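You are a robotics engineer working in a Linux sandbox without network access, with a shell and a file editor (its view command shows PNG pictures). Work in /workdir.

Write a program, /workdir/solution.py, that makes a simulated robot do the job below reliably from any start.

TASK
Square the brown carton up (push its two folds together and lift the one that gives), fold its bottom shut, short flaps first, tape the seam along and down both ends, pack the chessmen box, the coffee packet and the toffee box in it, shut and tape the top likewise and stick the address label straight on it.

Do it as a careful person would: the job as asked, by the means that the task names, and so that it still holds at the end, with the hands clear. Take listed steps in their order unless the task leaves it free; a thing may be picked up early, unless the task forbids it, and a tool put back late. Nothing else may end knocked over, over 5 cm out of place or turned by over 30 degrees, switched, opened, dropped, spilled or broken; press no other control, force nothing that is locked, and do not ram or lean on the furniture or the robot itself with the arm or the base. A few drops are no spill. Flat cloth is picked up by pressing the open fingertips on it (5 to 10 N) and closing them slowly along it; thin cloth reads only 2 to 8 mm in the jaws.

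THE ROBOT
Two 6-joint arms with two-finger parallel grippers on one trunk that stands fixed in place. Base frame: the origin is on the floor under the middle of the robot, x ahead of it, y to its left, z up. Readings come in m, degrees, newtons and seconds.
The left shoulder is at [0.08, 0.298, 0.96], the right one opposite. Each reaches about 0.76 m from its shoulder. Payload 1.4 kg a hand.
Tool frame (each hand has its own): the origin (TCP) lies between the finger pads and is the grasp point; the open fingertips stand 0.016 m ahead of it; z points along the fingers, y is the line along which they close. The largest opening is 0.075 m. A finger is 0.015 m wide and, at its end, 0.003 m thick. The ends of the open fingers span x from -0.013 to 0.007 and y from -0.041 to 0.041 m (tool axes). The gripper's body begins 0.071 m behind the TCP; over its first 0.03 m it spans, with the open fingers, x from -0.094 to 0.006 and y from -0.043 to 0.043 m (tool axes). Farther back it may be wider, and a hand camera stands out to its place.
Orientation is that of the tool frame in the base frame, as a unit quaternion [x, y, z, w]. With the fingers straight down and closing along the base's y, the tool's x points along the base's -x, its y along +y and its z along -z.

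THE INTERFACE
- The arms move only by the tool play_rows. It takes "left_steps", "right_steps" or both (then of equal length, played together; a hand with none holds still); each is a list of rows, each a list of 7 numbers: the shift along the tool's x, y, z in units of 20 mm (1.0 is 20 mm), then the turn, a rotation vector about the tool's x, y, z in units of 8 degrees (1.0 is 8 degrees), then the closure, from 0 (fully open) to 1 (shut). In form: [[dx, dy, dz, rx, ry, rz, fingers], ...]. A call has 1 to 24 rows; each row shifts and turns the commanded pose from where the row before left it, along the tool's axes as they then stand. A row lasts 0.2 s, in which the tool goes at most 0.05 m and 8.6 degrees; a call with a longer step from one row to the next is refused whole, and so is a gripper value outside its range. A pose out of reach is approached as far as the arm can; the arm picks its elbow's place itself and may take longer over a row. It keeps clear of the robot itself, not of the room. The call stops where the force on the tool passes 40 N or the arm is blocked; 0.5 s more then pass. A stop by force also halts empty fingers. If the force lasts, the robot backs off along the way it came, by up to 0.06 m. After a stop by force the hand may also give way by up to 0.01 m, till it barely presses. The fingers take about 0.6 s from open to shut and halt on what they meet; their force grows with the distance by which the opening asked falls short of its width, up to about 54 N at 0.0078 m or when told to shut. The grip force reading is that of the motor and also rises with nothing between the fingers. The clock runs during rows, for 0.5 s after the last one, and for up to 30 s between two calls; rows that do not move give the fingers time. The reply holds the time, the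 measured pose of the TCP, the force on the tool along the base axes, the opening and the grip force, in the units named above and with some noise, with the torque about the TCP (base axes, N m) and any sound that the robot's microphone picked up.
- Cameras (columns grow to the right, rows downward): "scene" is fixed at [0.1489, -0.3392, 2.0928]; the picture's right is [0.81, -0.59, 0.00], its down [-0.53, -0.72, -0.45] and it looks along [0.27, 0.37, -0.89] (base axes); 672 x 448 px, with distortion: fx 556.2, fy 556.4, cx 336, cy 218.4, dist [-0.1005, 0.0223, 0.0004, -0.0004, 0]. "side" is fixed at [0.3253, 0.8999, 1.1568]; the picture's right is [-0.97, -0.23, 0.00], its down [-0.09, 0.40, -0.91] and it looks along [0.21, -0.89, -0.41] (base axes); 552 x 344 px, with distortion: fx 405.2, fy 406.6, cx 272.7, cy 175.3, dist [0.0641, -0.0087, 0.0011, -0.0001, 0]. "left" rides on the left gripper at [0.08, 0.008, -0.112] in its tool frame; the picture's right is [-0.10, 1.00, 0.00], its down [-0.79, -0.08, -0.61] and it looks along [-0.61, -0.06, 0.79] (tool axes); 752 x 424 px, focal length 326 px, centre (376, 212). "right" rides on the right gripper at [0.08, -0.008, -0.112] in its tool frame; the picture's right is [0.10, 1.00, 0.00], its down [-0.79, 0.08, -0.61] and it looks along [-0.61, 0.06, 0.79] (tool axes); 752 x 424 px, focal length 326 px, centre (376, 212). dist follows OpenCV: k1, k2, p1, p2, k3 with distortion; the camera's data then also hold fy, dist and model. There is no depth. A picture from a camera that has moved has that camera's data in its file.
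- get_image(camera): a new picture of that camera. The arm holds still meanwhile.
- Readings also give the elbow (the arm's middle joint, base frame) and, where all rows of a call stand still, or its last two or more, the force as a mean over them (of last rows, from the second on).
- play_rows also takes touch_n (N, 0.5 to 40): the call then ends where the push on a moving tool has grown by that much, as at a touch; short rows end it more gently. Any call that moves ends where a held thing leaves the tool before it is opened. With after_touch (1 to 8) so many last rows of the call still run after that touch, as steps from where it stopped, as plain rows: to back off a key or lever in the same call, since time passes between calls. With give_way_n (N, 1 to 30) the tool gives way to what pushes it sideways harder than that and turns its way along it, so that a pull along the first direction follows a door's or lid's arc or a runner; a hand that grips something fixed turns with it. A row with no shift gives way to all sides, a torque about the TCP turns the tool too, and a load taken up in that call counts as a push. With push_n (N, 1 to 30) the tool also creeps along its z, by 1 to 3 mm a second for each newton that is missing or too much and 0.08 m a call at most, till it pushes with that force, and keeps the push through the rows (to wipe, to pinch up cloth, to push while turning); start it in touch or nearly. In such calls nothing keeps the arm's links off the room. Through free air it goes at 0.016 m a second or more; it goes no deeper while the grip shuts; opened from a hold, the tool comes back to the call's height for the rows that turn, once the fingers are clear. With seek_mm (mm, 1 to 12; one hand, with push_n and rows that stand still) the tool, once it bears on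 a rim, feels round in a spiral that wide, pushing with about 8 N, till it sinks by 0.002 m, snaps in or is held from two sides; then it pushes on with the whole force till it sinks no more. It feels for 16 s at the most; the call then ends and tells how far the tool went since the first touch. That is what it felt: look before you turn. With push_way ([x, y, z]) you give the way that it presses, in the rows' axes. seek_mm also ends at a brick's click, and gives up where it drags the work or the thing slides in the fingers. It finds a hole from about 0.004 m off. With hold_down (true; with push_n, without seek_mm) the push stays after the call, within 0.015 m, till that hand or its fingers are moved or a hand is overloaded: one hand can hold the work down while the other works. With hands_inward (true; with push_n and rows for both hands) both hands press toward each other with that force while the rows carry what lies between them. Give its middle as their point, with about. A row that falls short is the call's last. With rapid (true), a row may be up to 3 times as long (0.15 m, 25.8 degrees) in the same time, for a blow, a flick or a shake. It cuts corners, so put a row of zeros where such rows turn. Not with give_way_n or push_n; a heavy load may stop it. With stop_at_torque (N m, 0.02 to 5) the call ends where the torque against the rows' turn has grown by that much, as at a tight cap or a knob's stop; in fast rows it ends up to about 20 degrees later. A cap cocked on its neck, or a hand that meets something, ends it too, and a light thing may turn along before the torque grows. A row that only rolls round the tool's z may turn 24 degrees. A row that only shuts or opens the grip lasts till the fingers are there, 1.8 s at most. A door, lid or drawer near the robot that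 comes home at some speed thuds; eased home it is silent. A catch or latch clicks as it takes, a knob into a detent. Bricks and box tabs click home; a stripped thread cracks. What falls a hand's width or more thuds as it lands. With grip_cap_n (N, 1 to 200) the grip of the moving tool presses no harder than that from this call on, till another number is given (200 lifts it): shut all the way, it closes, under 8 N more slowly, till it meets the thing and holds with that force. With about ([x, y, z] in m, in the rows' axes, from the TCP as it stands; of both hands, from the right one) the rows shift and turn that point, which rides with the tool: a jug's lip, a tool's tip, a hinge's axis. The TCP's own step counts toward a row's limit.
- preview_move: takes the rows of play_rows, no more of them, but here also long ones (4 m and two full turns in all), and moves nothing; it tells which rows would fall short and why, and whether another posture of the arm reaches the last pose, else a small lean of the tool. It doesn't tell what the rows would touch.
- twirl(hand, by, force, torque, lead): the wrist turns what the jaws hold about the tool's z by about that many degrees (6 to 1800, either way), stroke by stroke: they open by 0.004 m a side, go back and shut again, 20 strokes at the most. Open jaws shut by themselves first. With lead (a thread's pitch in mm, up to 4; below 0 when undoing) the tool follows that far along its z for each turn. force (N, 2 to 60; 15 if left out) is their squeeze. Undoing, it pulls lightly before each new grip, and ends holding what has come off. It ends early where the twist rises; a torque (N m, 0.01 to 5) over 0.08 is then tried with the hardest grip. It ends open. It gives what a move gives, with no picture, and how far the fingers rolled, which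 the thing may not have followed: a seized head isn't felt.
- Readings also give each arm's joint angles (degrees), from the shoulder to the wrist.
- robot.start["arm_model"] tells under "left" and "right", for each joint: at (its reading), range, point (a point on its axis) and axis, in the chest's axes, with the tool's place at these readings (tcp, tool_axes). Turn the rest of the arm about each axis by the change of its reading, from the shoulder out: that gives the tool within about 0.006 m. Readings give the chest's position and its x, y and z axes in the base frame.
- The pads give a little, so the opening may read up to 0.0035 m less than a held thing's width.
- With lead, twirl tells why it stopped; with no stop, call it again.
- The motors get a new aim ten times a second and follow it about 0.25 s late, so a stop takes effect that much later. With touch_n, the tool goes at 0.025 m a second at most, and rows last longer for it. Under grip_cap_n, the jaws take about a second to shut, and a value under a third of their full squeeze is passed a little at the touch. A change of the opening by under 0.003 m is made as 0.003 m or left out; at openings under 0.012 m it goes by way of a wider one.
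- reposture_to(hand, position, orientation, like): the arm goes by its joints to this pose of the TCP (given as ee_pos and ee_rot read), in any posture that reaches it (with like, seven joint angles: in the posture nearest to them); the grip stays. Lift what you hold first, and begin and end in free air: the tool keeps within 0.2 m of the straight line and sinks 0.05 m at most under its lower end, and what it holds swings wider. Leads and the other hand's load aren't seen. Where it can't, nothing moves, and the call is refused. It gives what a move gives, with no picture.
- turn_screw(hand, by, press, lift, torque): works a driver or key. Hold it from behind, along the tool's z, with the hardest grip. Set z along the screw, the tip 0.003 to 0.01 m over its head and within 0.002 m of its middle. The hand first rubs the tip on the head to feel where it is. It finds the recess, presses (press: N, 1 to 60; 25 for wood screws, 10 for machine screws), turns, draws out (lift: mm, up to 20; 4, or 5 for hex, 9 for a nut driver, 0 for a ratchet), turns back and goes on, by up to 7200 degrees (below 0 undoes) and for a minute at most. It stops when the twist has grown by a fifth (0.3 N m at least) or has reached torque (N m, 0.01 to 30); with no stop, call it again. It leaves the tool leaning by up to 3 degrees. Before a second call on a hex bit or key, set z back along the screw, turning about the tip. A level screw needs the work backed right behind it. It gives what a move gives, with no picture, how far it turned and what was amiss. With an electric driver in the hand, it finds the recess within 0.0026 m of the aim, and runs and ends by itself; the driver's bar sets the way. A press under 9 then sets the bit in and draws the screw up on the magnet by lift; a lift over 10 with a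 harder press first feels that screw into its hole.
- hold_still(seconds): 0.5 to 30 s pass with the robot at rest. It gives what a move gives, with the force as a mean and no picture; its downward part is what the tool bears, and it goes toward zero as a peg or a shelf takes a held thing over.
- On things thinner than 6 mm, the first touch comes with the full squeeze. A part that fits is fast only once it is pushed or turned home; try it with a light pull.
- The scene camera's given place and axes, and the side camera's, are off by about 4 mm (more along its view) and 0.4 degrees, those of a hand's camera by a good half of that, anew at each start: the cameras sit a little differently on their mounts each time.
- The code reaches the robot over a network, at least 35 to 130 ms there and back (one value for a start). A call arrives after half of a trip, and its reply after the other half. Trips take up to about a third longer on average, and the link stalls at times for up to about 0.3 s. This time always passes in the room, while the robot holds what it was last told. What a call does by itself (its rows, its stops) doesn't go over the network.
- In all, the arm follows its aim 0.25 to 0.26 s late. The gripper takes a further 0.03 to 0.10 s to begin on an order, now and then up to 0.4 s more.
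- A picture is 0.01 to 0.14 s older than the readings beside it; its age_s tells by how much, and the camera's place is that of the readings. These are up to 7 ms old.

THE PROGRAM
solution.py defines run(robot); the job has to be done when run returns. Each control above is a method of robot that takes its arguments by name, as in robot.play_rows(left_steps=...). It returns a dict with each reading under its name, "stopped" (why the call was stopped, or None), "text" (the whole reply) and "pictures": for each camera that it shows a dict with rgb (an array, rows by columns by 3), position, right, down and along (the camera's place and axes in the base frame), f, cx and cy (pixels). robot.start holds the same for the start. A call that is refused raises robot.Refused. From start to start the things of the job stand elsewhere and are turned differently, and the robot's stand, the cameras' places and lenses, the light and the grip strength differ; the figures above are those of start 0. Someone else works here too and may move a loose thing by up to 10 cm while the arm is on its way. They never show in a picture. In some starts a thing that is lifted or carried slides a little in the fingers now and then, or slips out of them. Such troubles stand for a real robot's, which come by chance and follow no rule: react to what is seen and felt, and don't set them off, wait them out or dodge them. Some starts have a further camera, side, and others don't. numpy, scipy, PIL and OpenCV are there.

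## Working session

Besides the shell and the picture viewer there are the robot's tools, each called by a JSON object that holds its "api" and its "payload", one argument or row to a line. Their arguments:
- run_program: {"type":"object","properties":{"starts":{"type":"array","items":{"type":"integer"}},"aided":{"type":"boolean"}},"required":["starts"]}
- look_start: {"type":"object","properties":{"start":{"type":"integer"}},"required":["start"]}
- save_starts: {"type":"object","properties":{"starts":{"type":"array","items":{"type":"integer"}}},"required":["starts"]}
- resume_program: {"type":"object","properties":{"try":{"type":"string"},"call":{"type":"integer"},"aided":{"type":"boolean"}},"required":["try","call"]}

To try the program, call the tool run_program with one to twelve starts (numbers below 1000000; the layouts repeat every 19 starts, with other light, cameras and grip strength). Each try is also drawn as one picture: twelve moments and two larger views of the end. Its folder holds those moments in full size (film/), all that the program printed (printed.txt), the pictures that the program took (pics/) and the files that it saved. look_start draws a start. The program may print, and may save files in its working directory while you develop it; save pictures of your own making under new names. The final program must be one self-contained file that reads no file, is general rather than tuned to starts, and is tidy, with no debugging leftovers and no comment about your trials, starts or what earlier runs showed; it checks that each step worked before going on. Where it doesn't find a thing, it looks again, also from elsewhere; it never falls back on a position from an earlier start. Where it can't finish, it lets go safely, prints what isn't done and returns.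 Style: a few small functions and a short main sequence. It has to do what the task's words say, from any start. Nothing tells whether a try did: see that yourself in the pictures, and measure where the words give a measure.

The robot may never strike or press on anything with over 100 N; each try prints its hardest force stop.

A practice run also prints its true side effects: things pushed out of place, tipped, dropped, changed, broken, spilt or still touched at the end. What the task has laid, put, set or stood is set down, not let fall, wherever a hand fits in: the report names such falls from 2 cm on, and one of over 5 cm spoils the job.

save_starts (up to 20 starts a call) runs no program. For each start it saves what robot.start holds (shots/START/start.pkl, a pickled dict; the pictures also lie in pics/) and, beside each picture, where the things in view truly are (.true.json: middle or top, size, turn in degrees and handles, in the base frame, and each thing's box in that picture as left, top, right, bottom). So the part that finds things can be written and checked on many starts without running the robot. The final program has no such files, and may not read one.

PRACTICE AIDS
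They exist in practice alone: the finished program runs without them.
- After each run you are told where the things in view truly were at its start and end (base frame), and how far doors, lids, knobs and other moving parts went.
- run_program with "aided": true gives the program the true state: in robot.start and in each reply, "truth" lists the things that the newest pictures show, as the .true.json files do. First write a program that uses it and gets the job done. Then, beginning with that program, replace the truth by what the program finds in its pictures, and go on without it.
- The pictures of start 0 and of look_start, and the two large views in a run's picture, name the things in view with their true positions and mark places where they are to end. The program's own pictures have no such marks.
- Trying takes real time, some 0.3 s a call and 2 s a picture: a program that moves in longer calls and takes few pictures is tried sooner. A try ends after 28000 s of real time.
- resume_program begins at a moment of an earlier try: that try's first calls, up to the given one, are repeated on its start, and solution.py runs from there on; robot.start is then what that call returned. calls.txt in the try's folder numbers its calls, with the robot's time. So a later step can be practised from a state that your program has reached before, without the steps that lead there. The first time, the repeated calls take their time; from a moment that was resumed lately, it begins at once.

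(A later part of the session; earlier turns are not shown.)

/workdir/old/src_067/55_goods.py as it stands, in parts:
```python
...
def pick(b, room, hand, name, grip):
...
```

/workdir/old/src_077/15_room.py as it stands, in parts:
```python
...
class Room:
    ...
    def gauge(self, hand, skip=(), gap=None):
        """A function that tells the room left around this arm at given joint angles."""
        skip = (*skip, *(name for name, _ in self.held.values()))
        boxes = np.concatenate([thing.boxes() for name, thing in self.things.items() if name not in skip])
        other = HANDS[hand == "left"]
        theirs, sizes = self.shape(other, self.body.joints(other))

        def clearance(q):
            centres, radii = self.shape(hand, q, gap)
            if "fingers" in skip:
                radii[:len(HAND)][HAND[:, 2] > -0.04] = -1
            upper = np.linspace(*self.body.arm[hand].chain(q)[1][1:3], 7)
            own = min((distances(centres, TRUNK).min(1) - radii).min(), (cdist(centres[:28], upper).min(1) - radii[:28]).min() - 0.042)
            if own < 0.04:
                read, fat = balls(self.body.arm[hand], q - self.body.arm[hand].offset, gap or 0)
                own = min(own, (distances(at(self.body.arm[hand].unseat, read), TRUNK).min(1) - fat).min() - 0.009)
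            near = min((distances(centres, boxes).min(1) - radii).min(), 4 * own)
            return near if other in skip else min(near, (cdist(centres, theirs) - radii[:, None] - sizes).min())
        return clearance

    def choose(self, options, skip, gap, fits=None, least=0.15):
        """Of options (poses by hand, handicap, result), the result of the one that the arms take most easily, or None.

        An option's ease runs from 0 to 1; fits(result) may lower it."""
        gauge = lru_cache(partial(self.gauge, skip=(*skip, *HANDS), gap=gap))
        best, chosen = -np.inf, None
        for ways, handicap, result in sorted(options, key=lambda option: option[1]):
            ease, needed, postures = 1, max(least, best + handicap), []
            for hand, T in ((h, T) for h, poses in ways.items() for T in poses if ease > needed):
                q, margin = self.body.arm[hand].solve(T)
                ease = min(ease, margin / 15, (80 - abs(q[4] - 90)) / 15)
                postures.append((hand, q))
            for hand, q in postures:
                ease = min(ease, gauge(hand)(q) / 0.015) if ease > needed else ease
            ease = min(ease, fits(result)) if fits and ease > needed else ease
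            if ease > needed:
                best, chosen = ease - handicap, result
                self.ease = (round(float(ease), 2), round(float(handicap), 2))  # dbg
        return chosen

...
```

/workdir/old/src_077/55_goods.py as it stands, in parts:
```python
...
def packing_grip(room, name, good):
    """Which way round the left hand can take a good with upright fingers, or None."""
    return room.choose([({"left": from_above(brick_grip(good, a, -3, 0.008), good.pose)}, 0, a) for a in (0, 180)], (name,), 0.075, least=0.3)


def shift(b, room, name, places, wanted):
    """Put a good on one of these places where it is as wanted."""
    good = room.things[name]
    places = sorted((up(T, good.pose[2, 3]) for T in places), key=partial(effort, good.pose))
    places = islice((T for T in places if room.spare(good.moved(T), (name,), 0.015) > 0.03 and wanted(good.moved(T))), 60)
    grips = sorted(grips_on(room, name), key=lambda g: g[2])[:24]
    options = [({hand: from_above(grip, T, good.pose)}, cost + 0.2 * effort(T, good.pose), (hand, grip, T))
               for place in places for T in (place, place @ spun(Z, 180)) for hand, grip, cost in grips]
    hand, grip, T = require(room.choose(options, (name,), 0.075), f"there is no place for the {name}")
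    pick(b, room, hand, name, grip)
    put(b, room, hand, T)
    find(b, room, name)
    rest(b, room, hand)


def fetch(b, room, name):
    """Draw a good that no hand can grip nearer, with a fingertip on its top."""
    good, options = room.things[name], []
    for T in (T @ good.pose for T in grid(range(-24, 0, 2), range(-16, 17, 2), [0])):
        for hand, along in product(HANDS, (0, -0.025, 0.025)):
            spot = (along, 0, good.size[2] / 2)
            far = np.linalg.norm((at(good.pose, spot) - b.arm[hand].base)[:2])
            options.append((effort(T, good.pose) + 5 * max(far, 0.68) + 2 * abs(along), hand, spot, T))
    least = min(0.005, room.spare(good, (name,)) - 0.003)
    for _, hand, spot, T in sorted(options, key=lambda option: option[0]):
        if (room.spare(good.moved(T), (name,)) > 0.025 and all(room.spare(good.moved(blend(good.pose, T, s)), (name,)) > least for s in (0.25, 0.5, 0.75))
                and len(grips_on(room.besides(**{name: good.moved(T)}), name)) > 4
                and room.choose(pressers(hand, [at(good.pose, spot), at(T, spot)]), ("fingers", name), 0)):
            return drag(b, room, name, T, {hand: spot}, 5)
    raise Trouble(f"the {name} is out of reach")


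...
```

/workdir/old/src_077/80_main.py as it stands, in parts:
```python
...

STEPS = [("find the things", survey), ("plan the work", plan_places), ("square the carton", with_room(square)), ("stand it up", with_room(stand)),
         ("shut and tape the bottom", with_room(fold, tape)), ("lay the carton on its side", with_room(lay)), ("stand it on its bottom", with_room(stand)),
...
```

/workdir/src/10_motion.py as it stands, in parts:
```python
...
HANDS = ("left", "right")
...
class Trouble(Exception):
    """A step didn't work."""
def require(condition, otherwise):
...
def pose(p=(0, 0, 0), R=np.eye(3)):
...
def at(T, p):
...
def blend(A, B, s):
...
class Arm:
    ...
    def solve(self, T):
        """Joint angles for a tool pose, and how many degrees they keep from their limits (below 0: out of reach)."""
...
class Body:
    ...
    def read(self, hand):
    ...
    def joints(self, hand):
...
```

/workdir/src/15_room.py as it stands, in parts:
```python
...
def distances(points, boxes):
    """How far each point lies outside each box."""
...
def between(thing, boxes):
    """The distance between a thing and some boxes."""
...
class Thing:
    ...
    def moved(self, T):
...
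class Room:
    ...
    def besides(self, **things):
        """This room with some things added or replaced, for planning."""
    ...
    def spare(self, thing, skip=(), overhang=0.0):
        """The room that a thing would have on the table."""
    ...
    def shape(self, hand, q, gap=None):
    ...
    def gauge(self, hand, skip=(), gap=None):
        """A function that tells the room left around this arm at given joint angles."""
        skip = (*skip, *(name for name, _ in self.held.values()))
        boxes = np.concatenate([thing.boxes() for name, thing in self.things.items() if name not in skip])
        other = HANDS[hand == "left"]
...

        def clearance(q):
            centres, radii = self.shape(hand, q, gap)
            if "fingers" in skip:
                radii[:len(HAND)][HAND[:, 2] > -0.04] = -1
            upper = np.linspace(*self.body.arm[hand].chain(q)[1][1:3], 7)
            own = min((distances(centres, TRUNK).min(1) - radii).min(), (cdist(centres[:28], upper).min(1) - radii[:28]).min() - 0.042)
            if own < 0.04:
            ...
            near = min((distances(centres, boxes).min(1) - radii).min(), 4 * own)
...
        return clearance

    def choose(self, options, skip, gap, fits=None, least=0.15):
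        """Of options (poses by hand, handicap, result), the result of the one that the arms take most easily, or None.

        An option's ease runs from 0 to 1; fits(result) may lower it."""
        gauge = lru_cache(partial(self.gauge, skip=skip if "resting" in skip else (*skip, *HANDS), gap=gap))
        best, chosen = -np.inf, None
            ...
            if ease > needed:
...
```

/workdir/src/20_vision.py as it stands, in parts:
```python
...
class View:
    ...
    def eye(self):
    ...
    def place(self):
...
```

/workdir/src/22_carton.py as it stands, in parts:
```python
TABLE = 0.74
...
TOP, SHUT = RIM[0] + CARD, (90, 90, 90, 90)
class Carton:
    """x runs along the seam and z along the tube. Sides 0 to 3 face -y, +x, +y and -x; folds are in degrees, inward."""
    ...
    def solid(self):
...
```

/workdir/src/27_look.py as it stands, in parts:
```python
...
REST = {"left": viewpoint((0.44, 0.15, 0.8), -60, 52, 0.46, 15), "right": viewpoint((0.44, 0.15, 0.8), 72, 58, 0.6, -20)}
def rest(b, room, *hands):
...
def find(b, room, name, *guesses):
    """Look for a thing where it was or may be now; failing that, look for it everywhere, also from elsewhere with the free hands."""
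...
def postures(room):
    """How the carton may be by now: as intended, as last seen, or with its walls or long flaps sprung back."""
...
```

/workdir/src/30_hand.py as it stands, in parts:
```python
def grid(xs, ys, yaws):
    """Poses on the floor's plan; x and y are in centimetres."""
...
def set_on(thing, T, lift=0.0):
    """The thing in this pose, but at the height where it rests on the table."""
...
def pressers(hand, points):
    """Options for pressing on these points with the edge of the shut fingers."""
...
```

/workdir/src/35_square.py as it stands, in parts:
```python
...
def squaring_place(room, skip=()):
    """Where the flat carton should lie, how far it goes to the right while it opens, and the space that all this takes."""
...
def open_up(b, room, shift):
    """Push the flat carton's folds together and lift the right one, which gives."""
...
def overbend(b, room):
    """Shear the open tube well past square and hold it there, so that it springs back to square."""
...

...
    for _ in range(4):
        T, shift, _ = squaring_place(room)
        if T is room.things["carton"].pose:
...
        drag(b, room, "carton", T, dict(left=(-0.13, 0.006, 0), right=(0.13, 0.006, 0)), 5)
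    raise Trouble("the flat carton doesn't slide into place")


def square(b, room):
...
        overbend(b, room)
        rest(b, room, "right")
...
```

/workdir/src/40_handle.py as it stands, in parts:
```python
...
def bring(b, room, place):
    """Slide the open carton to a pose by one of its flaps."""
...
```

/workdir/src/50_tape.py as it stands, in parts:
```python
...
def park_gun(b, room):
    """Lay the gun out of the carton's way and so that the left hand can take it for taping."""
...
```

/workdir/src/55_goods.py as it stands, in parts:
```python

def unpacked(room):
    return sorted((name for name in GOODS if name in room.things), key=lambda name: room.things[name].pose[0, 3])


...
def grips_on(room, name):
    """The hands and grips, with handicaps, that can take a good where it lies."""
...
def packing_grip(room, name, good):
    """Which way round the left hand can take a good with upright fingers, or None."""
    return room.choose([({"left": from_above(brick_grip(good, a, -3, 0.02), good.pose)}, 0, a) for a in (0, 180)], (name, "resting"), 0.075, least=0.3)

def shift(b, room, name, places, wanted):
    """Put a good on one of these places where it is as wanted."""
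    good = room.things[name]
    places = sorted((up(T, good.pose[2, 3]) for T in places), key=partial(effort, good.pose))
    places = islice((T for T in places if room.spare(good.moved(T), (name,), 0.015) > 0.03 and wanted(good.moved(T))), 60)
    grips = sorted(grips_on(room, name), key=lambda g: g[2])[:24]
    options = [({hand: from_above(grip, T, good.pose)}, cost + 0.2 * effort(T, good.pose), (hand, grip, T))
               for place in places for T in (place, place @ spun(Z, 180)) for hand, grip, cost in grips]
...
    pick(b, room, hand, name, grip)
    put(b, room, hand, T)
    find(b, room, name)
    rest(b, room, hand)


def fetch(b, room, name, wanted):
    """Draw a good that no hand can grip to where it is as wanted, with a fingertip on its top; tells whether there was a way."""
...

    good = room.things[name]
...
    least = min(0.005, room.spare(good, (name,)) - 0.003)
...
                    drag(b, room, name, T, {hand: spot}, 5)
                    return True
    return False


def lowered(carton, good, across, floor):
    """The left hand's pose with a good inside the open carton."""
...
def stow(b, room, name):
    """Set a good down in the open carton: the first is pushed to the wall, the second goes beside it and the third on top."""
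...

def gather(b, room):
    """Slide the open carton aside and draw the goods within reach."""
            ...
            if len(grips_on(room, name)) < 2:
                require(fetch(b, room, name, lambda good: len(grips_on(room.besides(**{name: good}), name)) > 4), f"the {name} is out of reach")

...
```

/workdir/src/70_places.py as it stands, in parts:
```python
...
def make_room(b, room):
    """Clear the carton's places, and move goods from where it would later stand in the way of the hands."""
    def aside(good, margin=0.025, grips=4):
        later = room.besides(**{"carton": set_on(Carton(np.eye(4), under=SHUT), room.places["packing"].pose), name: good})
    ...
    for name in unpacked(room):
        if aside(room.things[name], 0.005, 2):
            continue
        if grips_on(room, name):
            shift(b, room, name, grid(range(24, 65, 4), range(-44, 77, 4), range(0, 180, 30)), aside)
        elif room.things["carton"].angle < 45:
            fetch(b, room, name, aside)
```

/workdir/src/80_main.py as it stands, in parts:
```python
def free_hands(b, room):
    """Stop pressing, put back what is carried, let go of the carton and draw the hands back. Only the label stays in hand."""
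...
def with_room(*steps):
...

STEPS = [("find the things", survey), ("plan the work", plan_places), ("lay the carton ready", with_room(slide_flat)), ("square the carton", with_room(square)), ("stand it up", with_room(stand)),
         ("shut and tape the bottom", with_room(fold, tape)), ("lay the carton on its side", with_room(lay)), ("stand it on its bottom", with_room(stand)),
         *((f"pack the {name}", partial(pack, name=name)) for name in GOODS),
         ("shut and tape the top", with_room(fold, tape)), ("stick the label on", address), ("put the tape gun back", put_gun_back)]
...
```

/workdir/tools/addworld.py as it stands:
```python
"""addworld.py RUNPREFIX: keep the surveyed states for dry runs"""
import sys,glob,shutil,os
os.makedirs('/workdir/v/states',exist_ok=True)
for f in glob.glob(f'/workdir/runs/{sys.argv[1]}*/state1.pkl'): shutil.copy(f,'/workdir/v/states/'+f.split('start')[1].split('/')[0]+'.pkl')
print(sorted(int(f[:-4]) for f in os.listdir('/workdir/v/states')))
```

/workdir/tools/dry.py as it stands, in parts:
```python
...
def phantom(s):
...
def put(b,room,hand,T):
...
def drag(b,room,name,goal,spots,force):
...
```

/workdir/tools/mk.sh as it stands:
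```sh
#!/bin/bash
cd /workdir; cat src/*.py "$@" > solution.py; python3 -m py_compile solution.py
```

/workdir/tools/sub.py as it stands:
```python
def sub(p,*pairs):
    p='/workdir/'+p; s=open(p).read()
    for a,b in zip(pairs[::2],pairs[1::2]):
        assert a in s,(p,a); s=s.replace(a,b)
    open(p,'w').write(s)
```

```bash
cd /workdir; python3 - <<'P'
import sys; sys.path.insert(0,'tools')
from sub import sub
s=open('src/55_goods.py').read()
a=s.index('    good, options = room.things[name], []'); z=s.index('def lowered')
s=s[:a]+'''    def reaches(hand, spot, *poses):
        return room.choose(pressers(hand, [at(T, spot) for T in poses]), ("fingers", name), 0)

    good = room.things[name]
    touches = [(hand, (along, 0, good.size[2] / 2)) for along, hand in product((0, -0.025, 0.025), HANDS)]
    touches = sorted((t for t in touches if reaches(*t, good.pose)), key=lambda t: max(0.68, np.linalg.norm((at(good.pose, t[1]) - b.arm[t[0]].base)[:2])))
    least = min(0.005, room.spare(good, (name,)) - 0.003)
    for T in sorted(grid(range(-24, 0, 2), range(-16, 17, 2), [0]) @ good.pose, key=partial(effort, good.pose)) * bool(touches):
        if room.spare(good.moved(T), (name,)) > 0.025 and all(room.spare(good.moved(blend(good.pose, T, s)), (name,)) > least for s in (0.25, 0.5, 0.75)) and wanted(good.moved(T)):
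            for hand, spot in touches:
                if reaches(hand, spot, good.pose, T):
                    drag(b, room, name, T, {hand: spot}, 5)
                    return True
    return False


'''+s[z:]
open('src/55_goods.py','w').write(s)
s=open('src/35_square.py').read()
s=s[:s.index('def square(b')]+'''def slide_flat(b, room):
    """Slide the flat carton to where it can be squared; returns how far it may go to the right while it opens."""
    for _ in range(4):
        T, shift, _ = squaring_place(room)
        if T is room.things["carton"].pose:
            return shift
        drag(b, room, "carton", T, dict(left=(-0.13, 0.006, 0), right=(0.13, 0.006, 0)), 5)
    raise Trouble("the flat carton doesn't slide into place")


def square(b, room):
    if abs(room.things["carton"].angle - 90) > 10:
        open_up(b, room, slide_flat(b, room))
        overbend(b, room)
        rest(b, room, "right")
        require(abs(find(b, room, "carton", *postures(room)).angle - 90) < 10, "the carton doesn't stay square")
'''
open('src/35_square.py','w').write(s)
sub('src/80_main.py','("plan the work", plan_places), ("square','("plan the work", plan_places), ("lay the carton ready", with_room(slide_flat)), ("square')
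sub('src/15_room.py','''        theirs, sizes = self.shape(other, self.body.joints(other))
''','''        theirs, sizes = self.shape(other, self.body.arm[other].solve(REST[other])[0] if "resting" in skip else self.body.joints(other))
''','return near if other in skip else min(near, (cdist(centres, theirs) - radii[:, None] - sizes).min())','return near if other in skip else min(near, (cdist(centres, theirs) - radii[:, None] - sizes).min() - 0.025 * ("resting" in skip))',
'skip=(*skip, *HANDS), gap=gap))','skip=skip if "resting" in skip else (*skip, *HANDS), gap=gap))')
sub('src/55_goods.py','for a in (0, 180)], (name,), 0.075, least=0.3)','for a in (0, 180)], (name, "resting"), 0.075, least=0.3)','require(room.choose(options, (name,), 0.075)','require(room.choose(options, (name, "resting"), 0.075)')
P
tools/mk.sh; time tools/dryall.sh 11,0,28 34,29,25
```

```text
## 11;work [.45 .08] 44 (.85, .36);lying [.47 .09] 109 (1.0, .22);packing [.43 .21] 44 (.29, .0);flat [.44 .18] -2 .12 False (1.0, .6); drag right coffee [.63 -.19] -90 -> [.61 -.19] -90; drag left right carton [.52 .21] -90 -> [.44 .18] -92; 5 shut and tape 3s ml=2(fold:110/fold_far:52) arms=15(tape_near_end:64/lead_roller:52) ; 8 pack the chess 0s !! the toffee is out of reach @ pack:99/gather:91/require:21;
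## 0;work [.39 .11] 48 (.95, .1);lying [.43 .14] 103 (.99, .23);packing [.37 .24] 48 (.93, .0);flat [.42 .26] -2 .2 False (.8, .71); drag left right carton [.47 .23] -106 -> [.4 .26] -84; low way 2 (1.0, .2); low way 5 (.99, .18); L chess [.65 -.04] -> [.5 .1] 40 (.92, .72); R coffee [.63 -.2 ] -> [.44 .06] 20 (.32, .65); 9 pack the coffe 2s room=5(r shift:35/pick:52) ; L toffee [.68 .18] -> [.54 .18] 40 (.44, .23); drag left right carton [.39 .11] 48 -> [.39 .13] 40;label -110 50 70;
## 28;work [.41 .11] 48 (.98, .1);lying [.46 .1 ] 109 (1.0, .12);packing [.39 .24] 48 (1.0, .0);flat [.42 .12] -2 .08 False (1.0, .5); L chess [.4 .12] -> [.32 .44] 0 (.52, .2); R toffee [.57 .02] -> [.6 -.16] 60 (.41, .23); drag left right carton [.37 .11] -90 -> [.42 .12] -92; 2 lay the carton 9s ; R coffee [.46 -.29] -> [.34 -.06] 0 (1.0, .25); R toffee [.6 -.16] -> [.46 -.02] 60 (.47, .19);label -115 42 60;
## 34;work [.4 .11] 48 (.99, .09);lying [.44 .1 ] 115 (.98, .16);packing [.38 .24] 48 (.9, .0);flat [.4 .12] -2 .08 False (1.0, .51); drag right coffee [.73 -.15] -36 -> [.67 -.19] -36; drag left right carton [.35 .08] -94 -> [.4 .12] -92; R chess [.57 -.1 ] -> [.44 -.06] 20 (1.0, .13); R coffee [.67 -.19] -> [.44 -.06] 20 (.78, .35); L toffee [.62 .15] -> [.54 .12] 40 (.41, .15);label -100 35 60; 12 stick the labe 1s arms=10(address:103/stick_label:67) ;
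## 29;work [.4 .15] 44 (.51, .13);lying [.41 .18] 103 (1.0, .26);packing [.38 .28] 44 (1.0, .0);flat [.4 .28] 6 .2 False (.47, .68); L toffee [.6 -.03] -> [.64 . ] -30 (.38, .14); drag left right carton [.39 .22] -86 -> [.4 .28] -84; 2 lay the carton 9s ; low way 6 (1.0, .22); low way 2 (1.0, .2); L chess [.61 .17] -> [.54 .14] -100 (.91, .38); R coffee [.34 -.22] -> [.3 . ] 80 (1.0, .24); L toffee [.64 . ] -> [.46 .1 ] 0 (.41, .26); drag left right carton [.4 .15] 44 -> [.4 .17] 40;label -115 50 60;
## 25;work [.41 .11] 48 (.97, .1);lying [.46 .11] 103 (1.0, .1);packing [.39 .24] 48 (1.0, .0);flat [.4201 .2179] 0 .16 True (.9, .12); L chess [.45 .21] -> [.36 .52] 0 (.52, .2); drag left right carton [.42 .22] -90 -> [.4 .18] -84; R coffee [.55 -.24] -> [.38 -.02] 0 (1.0, .23);label -115 42 50; 12 stick the labe 1s arms=6(address:103/stick_label:67) ;
real	1m6.339s
user	2m2.651s
sys	0m0.395s
```

```bash
cd /workdir; python3 - <<'P'
import sys; sys.path.insert(0,'tools')
from sub import sub
sub('src/55_goods.py','''def fetch(b, room, name, wanted):
    """Draw a good that no hand can grip to where it is as wanted, with a fingertip on its top; tells whether there was a way."""''','''def fetch(b, room, name):
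    """Draw a good that no hand can grip nearer, with a fingertip on its top; tells whether there was a way."""''',
'''        if room.spare(good.moved(T), (name,)) > 0.025 and all(room.spare(good.moved(blend(good.pose, T, s)), (name,)) > least for s in (0.25, 0.5, 0.75)) and wanted(good.moved(T)):
''','''        if (room.spare(good.moved(T), (name,)) > 0.025 and all(room.spare(good.moved(blend(good.pose, T, s)), (name,)) > least for s in (0.25, 0.5, 0.75))
                and len(grips_on(room.besides(**{name: good.moved(T)}), name)) > 4):
''','fetch(b, room, name, lambda good: len(grips_on(room.besides(**{name: good}), name)) > 4)','fetch(b, room, name)')
sub('src/70_places.py','''        if aside(room.things[name], 0.005, 2):
            continue
        if grips_on(room, name):
            shift(b, room, name, grid(range(24, 65, 4), range(-44, 77, 4), range(0, 180, 30)), aside)
        elif room.things["carton"].angle < 45:
            fetch(b, room, name, aside)
''','''        if "flat" in room.places and not grips_on(room, name):
            fetch(b, room, name)
        if grips_on(room, name) and not aside(room.things[name], 0.005, 2):
            shift(b, room, name, grid(range(24, 65, 4), range(-44, 77, 4), range(0, 180, 30)), aside)
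''')
sub('src/35_square.py','T, shift, _ = squaring_place(room)','T, shift, room.places["flat"] = squaring_place(room)')
P
tools/mk.sh; time tools/dryall.sh 11,0 34,8
```

```text
## 11;work [.45 .08] 44 (.85, .36);lying [.47 .09] 109 (1.0, .22);packing [.43 .21] 44 (.29, .0);flat [.44 .18] -2 .12 False (1.0, .6); drag right coffee [.63 -.19] -90 -> [.61 -.19] -90; drag left right carton [.52 .21] -90 -> [.44 .18] -92; 5 shut and tape 3s ml=2(fold:110/fold_far:52) arms=15(tape_near_end:64/lead_roller:52) ; 8 pack the chess 1s !! the toffee is out of reach @ pack:100/gather:92/require:21;
## 0;work [.39 .11] 48 (.95, .1);lying [.43 .14] 103 (.99, .23);packing [.37 .24] 48 (.93, .0);flat [.42 .26] -2 .2 False (.8, .71); drag left right carton [.47 .23] -106 -> [.4 .26] -84; low way 2 (1.0, .2); low way 5 (.99, .18); L chess [.65 -.04] -> [.5 .1] 40 (.92, .72); R coffee [.63 -.2 ] -> [.44 .06] 20 (.32, .65); 9 pack the coffe 2s room=5(r shift:35/pick:52) ; L toffee [.68 .18] -> [.54 .18] 40 (.44, .23); drag left right carton [.39 .11] 48 -> [.39 .13] 40;label -110 50 70;
## 34;work [.4 .11] 48 (.99, .09);lying [.44 .1 ] 115 (.98, .16);packing [.38 .24] 48 (.9, .0);flat [.4 .12] -2 .08 False (1.0, .51); drag right coffee [.73 -.15] -36 -> [.65 -.21] -36; drag left right carton [.35 .08] -94 -> [.4 .12] -92; R chess [.57 -.1 ] -> [.44 -.06] 20 (1.0, .13); R coffee [.65 -.21] -> [.44 -.06] 20 (.81, .32); L toffee [.62 .15] -> [.54 .12] 40 (.41, .15);label -100 35 60; 12 stick the labe 1s arms=10(address:103/stick_label:67) ;
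## 8;work [.41 .11] 48 (1.0, .1);lying [.46 .12] 103 (1.0, .14);packing [.39 .24] 48 (1.0, .0);flat [.4 .22] -2 .12 False (.99, .66); drag left right carton [.52 .16] -107 -> [.4 .22] -92; drag left toffee [.67 .07] -85 -> [.61 .09] -85; R chess [.69 -.23] -> [.46 .04] 40 (.47, .7); R coffee [.53 -.28] -> [.4 .02] 0 (1.0, .23); L toffee [.61 .09] -> [.54 .08] -100 (.47, .18);label -115 50 60;
real	0m41.433s
user	1m21.338s
sys	0m0.365s
```

```bash
cd /workdir; cat >> tools/env.py <<'P'
def plan(room,extra=(),s=600):
    """Top view."""
    im=np.full((int(0.9*s),int(1.4*s),3),255,np.uint8); px=lambda p:np.int32(np.c_[(0.85-p[:,1])*s,(1-p[:,0])*s])
    for x in np.arange(0.2,1,0.1): cv2.putText(im,f'{x:.1f}',(0,int((1-x)*s)+4),0,0.35,(0,0,0))
    for y in np.arange(-0.5,0.85,0.1): cv2.putText(im,f'{y:.1f}',(int((0.85-y)*s)-8,10),0,0.35,(0,0,0))
    for col,D in (((0,160,0),room.places),((0,0,0),room.things),((0,0,255),dict(enumerate(extra)))):
        for n,t in D.items():
            for B in t.solid(): cv2.polylines(im,[cv2.convexHull(px(B))],True,col,1)
            cv2.putText(im,str(n)[:4],tuple(px(t.solid()[0]).mean(0).astype(int)-[12,0]),0,0.35,col)
    return im
P
cat > /tmp/t.py <<'P'
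import sys; sys.argv=['x']
exec(open('/workdir/tools/dry.py').read().split("if __name__")[0])
b,room=phantom(11)
with contextlib.redirect_stdout(io.StringIO()):
    for k,(text,step) in list(enumerate(STEPS))[1:3]: free_hands(b,room); step(b,room)
cv2.imwrite('v/a.png',plan(room))
for name in ('toffee box','chessmen box'):
  g=room.things[name]; print(name)
  for dx in range(-2,-18,-2):
    row=[]
    for dy in range(16,-17,-4):
        m=g.moved(pose((dx/100,dy/100,0))@g.pose)
        row.append(' .' if room.spare(m,(name,))<0.025 else f'{len(grips_on(room.besides(**{name:m}),name)):2d}')
    print(dx,*row)
P
python3 /tmp/t.py
```

```text
toffee box
-2  1  0  0  0  0  0  .  .  .
-4  1  0  0  0  0  0  .  .  .
-6  2  1  1  0  0  0  .  .  .
-8  3  2  2  1  1  0  0  .  .
-10  4  3  3  2  2  1  0  2  .
-12  .  .  .  .  .  .  1  4  .
-14  .  .  .  .  .  .  .  .  .
-16  .  .  .  .  .  .  .  .  .
chessmen box
-2  .  .  .  0  0  0  0  0  0
-4  .  .  .  0  0  0  0  0  0
-6  .  .  .  0  0  0  0  0  0
-8  .  .  .  0  0  0  .  .  .
-10  .  .  .  0  .  .  .  .  .
-12  .  0  0  .  .  .  .  .  .
-14  3  2  1  .  .  .  .  .  .
-16  .  .  .  .  .  .  .  .  .
```

View /workdir/v/a.png

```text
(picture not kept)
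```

```bash
cd /workdir; python3 - <<'P'
import sys; sys.path.insert(0,'tools')
from sub import sub
s=open('src/55_goods.py').read()
a=s.index('def fetch'); z=s.index('def lowered')
s=s[:a]+'''def touches_on(room, name, *poses):
    """The hands, with spots on its top, that can press on a good where it lies and in these further poses."""
    good = room.things[name]
    touches = [(hand, (along, 0, good.size[2] / 2)) for along, hand in product((0, -0.025, 0.025), HANDS)]
    touches.sort(key=lambda touch: max(0.66, np.linalg.norm((at(good.pose, touch[1]) - room.body.arm[touch[0]].base)[:2])))
    return [(hand, spot) for hand, spot in touches if room.choose(pressers(hand, [at(T, spot) for T in (good.pose, *poses)]), ("fingers", name), 0)]


def fetch(b, room, name, wanted):
    """Draw a good that no hand can grip to where it is as wanted, with a fingertip on its top; tells whether there was a way."""
    good = room.things[name]
    least = min(0.005, room.spare(good, (name,)) - 0.003)
    for T in sorted(grid(range(-24, 0, 2), range(-16, 17, 2), [0]) @ good.pose, key=partial(effort, good.pose)) if touches_on(room, name) else ():
        spare = [room.spare(good.moved(blend(good.pose, T, s)), (name,)) for s in (0.25, 0.5, 0.75, 1)]
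        if spare[-1] > 0.025 and min(spare) > least and wanted(good.moved(T)) and (touches := touches_on(room, name, T)):
            drag(b, room, name, T, dict(touches[:1]), 5)
            return True
    return False


'''+s[z:]
open('src/55_goods.py','w').write(s)
sub('src/55_goods.py','require(fetch(b, room, name),','require(fetch(b, room, name, lambda good: len(grips_on(room.besides(**{name: good}), name)) > 4),')
s=open('src/70_places.py').read()
s=s[:s.index('    def aside(')]+'''    def aside(ways, good, margin=0.025, least=3):
        later = room.besides(**{"carton": set_on(Carton(np.eye(4), under=SHUT), room.places["packing"].pose), name: good})
        return min(between(good, place.solid()) for place in room.places.values()) > margin and len(ways(later, name)) >= least

    park_gun(b, room)
    for name in unpacked(room):
        if aside(grips_on, room.things[name], 0.005, 2):
            continue
        if grips_on(room, name):
            shift(b, room, name, grid(range(24, 65, 4), range(-44, 77, 4), range(0, 180, 30)), partial(aside, grips_on))
        elif not aside(touches_on, room.things[name], 0.005, 2):
            fetch(b, room, name, partial(aside, touches_on))
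'''
open('src/70_places.py','w').write(s)
P
tools/mk.sh; time tools/dryall.sh 11,0 34,8
```

```text
## 11;work [.45 .08] 44 (.85, .36);lying [.47 .09] 109 (1.0, .22);packing [.43 .21] 44 (.29, .0);flat [.44 .18] -2 .12 False (1.0, .6); drag left toffee [.75 .07] -11 -> [.73 .03] -11; drag left right carton [.52 .21] -90 -> [.44 .18] -92; 5 shut and tape 3s ml=2(fold:110/fold_far:52) arms=15(tape_near_end:64/lead_roller:52) ; drag right coffee [.63 -.19] -90 -> [.61 -.19] -90; drag left toffee [.73 .03] -11 -> [.63 -.01] -11; 8 pack the chess 3s !! the chess is out of reach @ pack:101/gather:93/require:21;
## 0;work [.39 .11] 48 (.95, .1);lying [.43 .14] 103 (.99, .23);packing [.37 .24] 48 (.93, .0);flat [.42 .26] -2 .2 False (.8, .71); drag left right carton [.47 .23] -106 -> [.4 .26] -84; low way 2 (1.0, .2); low way 5 (.99, .18); L chess [.65 -.04] -> [.5 .1] 40 (.92, .72); R coffee [.63 -.2 ] -> [.44 .06] 20 (.32, .65); 9 pack the coffe 2s room=5(r shift:35/pick:52) ; L toffee [.68 .18] -> [.54 .18] 40 (.44, .23); drag left right carton [.39 .11] 48 -> [.39 .13] 40;label -110 50 70;
## 34;work [.4 .11] 48 (.99, .09);lying [.44 .1 ] 115 (.98, .16);packing [.38 .24] 48 (.9, .0);flat [.4 .12] -2 .08 False (1.0, .51); drag left right carton [.35 .08] -94 -> [.4 .12] -92; drag right coffee [.73 -.15] -36 -> [.65 -.21] -36; R chess [.57 -.1 ] -> [.44 -.06] 20 (1.0, .13); R coffee [.65 -.21] -> [.44 -.06] 20 (.81, .32); L toffee [.62 .15] -> [.54 .12] 40 (.41, .15);label -100 35 60; 12 stick the labe 1s arms=10(address:103/stick_label:67) ;
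## 8;work [.41 .11] 48 (1.0, .1);lying [.46 .12] 103 (1.0, .14);packing [.39 .24] 48 (1.0, .0);flat [.4 .22] -2 .12 False (.99, .66); drag left right carton [.52 .16] -107 -> [.4 .22] -92; drag left toffee [.67 .07] -85 -> [.61 .09] -85; R chess [.69 -.23] -> [.46 .04] 40 (.47, .7); R coffee [.53 -.28] -> [.4 .02] 0 (1.0, .23); L toffee [.61 .09] -> [.54 .08] -100 (.47, .18);label -115 50 60;
real	0m32.197s
user	1m2.952s
sys	0m0.286s
```

```bash
cd /workdir; python3 - <<'P'
import sys; sys.path.insert(0,'tools')
from sub import sub
s=open('src/55_goods.py').read()
s=s[:s.index('def gather')]+'''def easy_to_grip(room, name, good):
    return len(grips_on(room.besides(**{name: good}), name)) > 4


def give_way(b, room, name, other):
    """Move the other good away from the line between this one and the middle of the table."""
    line = np.linspace(room.things[name].pose[:3, 3], (0.42, 0, TABLE), 12)

    def away(good):
        return distances(line, good.solid()).min() > 0.12 and easy_to_grip(room, other, good)

    if not grips_on(room, other):
        return fetch(b, room, other, partial(easy_to_grip, room, other))
    return not away(room.things[other]) and shift(b, room, other, ANYWHERE, away)


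def pack(b, room, name):
    """Slide the open carton aside, get a good to where the left hand can take it upright, and stow it."""
    def handy(good, slack=0.01):
        return all(packing_grip(room, name, good.moved(pose((d, -d, 0)) @ good.pose)) is not None for d in (0, slack))

    for _ in range(8 * (name in room.things)):
        bring(b, room, room.places["packing"].pose)
        if handy(room.things[name], 0):
            return stow(b, room, name)
        require(shift(b, room, name, grid(range(26, 55, 2), range(-6, 31, 2), range(0, 180, 20)), handy)
                or not easy_to_grip(room, name, room.things[name]) and fetch(b, room, name, partial(easy_to_grip, room, name))
                or any(give_way(b, room, name, other) for other in unpacked(room) if other != name), f"the {name} is out of reach")
    require(name not in room.things, f"the {name} doesn't stay where it is put")
'''
open('src/55_goods.py','w').write(s)
sub('src/55_goods.py','''    """Put a good on one of these places where it is as wanted."""''','''    """Put a good on one of these places where it is as wanted; tells whether there was one."""''',
'''    hand, grip, T = require(room.choose(options, (name, "resting"), 0.075), f"there is no place for the {name}")
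    pick(b, room, hand, name, grip)
    put(b, room, hand, T)
    find(b, room, name)
    rest(b, room, hand)
''','''    chosen = room.choose(options, (name, "resting"), 0.075)
    if chosen:
        hand, grip, T = chosen
        pick(b, room, hand, name, grip)
        put(b, room, hand, T)
        find(b, room, name)
        rest(b, room, hand)
    return bool(chosen)
''','''

def unpacked''','''

ANYWHERE = grid(range(24, 65, 4), range(-44, 77, 4), range(0, 180, 30))


def unpacked''','''    places = islice((T for T in places if room.spare(good.moved(T), (name,), 0.015) > 0.03 and wanted(good.moved(T))), 60)
    grips = sorted(grips_on(room, name), key=lambda g: g[2])[:24]
''','''    grips = sorted(grips_on(room, name), key=lambda g: g[2])[:24]
    places = islice((T for T in places if room.spare(good.moved(T), (name,), 0.015) > 0.03 and wanted(good.moved(T))), 60 * bool(grips))
''')
sub('src/70_places.py','shift(b, room, name, grid(range(24, 65, 4), range(-44, 77, 4), range(0, 180, 30)), partial(aside, grips_on))','require(shift(b, room, name, ANYWHERE, partial(aside, grips_on)) or aside(grips_on, room.things[name], 0, 0), f"there is no place for the {name}")')
P
tools/mk.sh; time tools/dryall.sh 11,0,29 34,8,2
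```

```text
## 11;work [.45 .08] 44 (.85, .36);lying [.47 .09] 109 (1.0, .22);packing [.43 .21] 44 (.29, .0);flat [.44 .18] -2 .12 False (1.0, .6); drag left toffee [.75 .07] -11 -> [.73 .03] -11; drag left right carton [.52 .21] -90 -> [.44 .18] -92; 5 shut and tape 3s ml=2(fold:110/fold_far:52) arms=15(tape_near_end:64/lead_roller:52) ; drag right chess [.78 -.11] -76 -> [.54 .01] -76; 8 pack the chess 1s !! the chess is out of reach @ pack:119/fetch:62/drag:90/require:21;
## 0;work [.39 .11] 48 (.95, .1);lying [.43 .14] 103 (.99, .23);packing [.37 .24] 48 (.93, .0);flat [.42 .26] -2 .2 False (.8, .71); drag left right carton [.47 .23] -106 -> [.4 .26] -84; low way 2 (1.0, .2); low way 5 (.99, .18); L chess [.65 -.04] -> [.5 .1] 40 (.92, .72); R coffee [.63 -.2 ] -> [.44 .06] 20 (.32, .65); 9 pack the coffe 2s room=5(r shift:40/pick:52) ; L toffee [.68 .18] -> [.54 .18] 40 (.44, .23); drag left right carton [.39 .11] 48 -> [.39 .13] 40;label -110 50 70;
## 29;work [.4 .15] 44 (.51, .13);lying [.41 .18] 103 (1.0, .26);packing [.38 .28] 44 (1.0, .0);flat [.4 .28] 6 .2 False (.47, .68); L toffee [.6 -.03] -> [.64 . ] -30 (.38, .14); drag left right carton [.39 .22] -86 -> [.4 .28] -84; 2 lay the carton 8s ; low way 6 (1.0, .22); low way 2 (1.0, .2); L chess [.61 .17] -> [.54 .14] -100 (.91, .38); R coffee [.34 -.22] -> [.3 . ] 80 (1.0, .24); L toffee [.64 . ] -> [.46 .1 ] 0 (.41, .26); drag left right carton [.4 .15] 44 -> [.4 .17] 40;label -115 50 60;
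## 34;work [.4 .11] 48 (.99, .09);lying [.44 .1 ] 115 (.98, .16);packing [.38 .24] 48 (.9, .0);flat [.4 .12] -2 .08 False (1.0, .51); drag left right carton [.35 .08] -94 -> [.4 .12] -92; R chess [.57 -.1 ] -> [.44 -.06] 20 (1.0, .13); drag right coffee [.73 -.15] -36 -> [.69 -.19] -36; R coffee [.69 -.19] -> [.44 -.06] 20 (.78, .76); L toffee [.62 .15] -> [.54 .12] 40 (.41, .15);label -100 35 60; 12 stick the labe 1s arms=10(address:103/stick_label:67) ;
## 8;work [.41 .11] 48 (1.0, .1);lying [.46 .12] 103 (1.0, .14);packing [.39 .24] 48 (1.0, .0);flat [.4 .22] -2 .12 False (.99, .66); drag left right carton [.52 .16] -107 -> [.4 .22] -92; R chess [.69 -.23] -> [.52 .1 ] 60 (.47, .68); R coffee [.53 -.28] -> [.4 .02] 0 (1.0, .23); drag left toffee [.67 .07] -85 -> [.61 .09] -85; L toffee [.61 .09] -> [.54 .08] -100 (.47, .18);label -115 50 60;
## 2;work [.41 .11] 48 (1.0, .1);lying [.46 .09] 109 (1.0, .1);packing [.39 .24] 48 (1.0, .0);flat [.44 .12] -2 .08 False (1.0, .52); drag left right carton [.4 .12] -109 -> [.44 .12] -92; R chess [.55 -.16] -> [.46 -.02] -120 (1.0, .13); R coffee [.62 -.36] -> [.38 -.02] 0 (.85, .33); L toffee [.6 .11] -> [.54 .12] 80 (.44, .38);label -115 42 60;
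real	0m56.796s
user	1m41.496s
sys	0m0.374s
```

```bash
cd /workdir; python3 - <<'P'
import sys; sys.path.insert(0,'tools')
from sub import sub
sub('src/55_goods.py','''        spare = [room.spare(good.moved(blend(good.pose, T, s)), (name,)) for s in (0.25, 0.5, 0.75, 1)]
''','''        way = [blend(good.pose, T, s) for s in (0.25, 0.5, 0.75, 1)]
        spare = [room.spare(good.moved(P), (name,)) for P in way]
''','touches_on(room, name, T))','touches_on(room, name, *way))')
P
tools/mk.sh; tools/dryall.sh 11 20
```

```text
## 11;work [.45 .08] 44 (.85, .36);lying [.47 .09] 109 (1.0, .22);packing [.43 .21] 44 (.29, .0);flat [.44 .18] -2 .12 False (1.0, .6); drag left toffee [.75 .07] -11 -> [.73 .03] -11; drag left right carton [.52 .21] -90 -> [.44 .18] -92; 5 shut and tape 3s ml=2(fold:110/fold_far:52) arms=15(tape_near_end:64/lead_roller:52) ; drag right chess [.78 -.11] -76 -> [.54 .01] -76; R chess [.54 .01] -> [.5 .04] -140 (.47, .56); 8 pack the chess 4s room=-8(r fetch:63/drag:95) arms=22(pack:118/stow:79) ; drag right coffee [.63 -.19] -90 -> [.61 -.19] -90; R coffee [.61 -.19] -> [.42 . ] 20 (.27, .61); 9 pack the coffe 3s room=4(r shift:40/pick:52) ; drag left toffee [.73 .03] -11 -> [.63 -.01] -11; L toffee [.63 -.01] -> [.52 .06] 40 (.46, .26);label -85 50 50; 12 stick the labe 1s room=3(l address:102/take_label:37) arms=12(address:103/stick_label:67) ;
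## 20;work [.4 .11] 48 (1.0, .09);lying [.44 .09] 115 (.96, .11);packing [.38 .24] 48 (.93, .0);flat [.42 .12] -10 .08 False (1.0, .5); R chess [.37 -.13] -> [.28 -.2 ] 60 (1.0, .13); L toffee [.54 .02] -> [.32 .44] 0 (.55, .41); drag left right carton [.37 .12] -102 -> [.42 .12] -100; 2 lay the carton 13s ; R chess [.28 -.2 ] -> [.28 -.06] 60 (1.0, .08); R coffee [.6 -.15] -> [.46 -.04] 20 (.78, .32);label -110 35 60;
```

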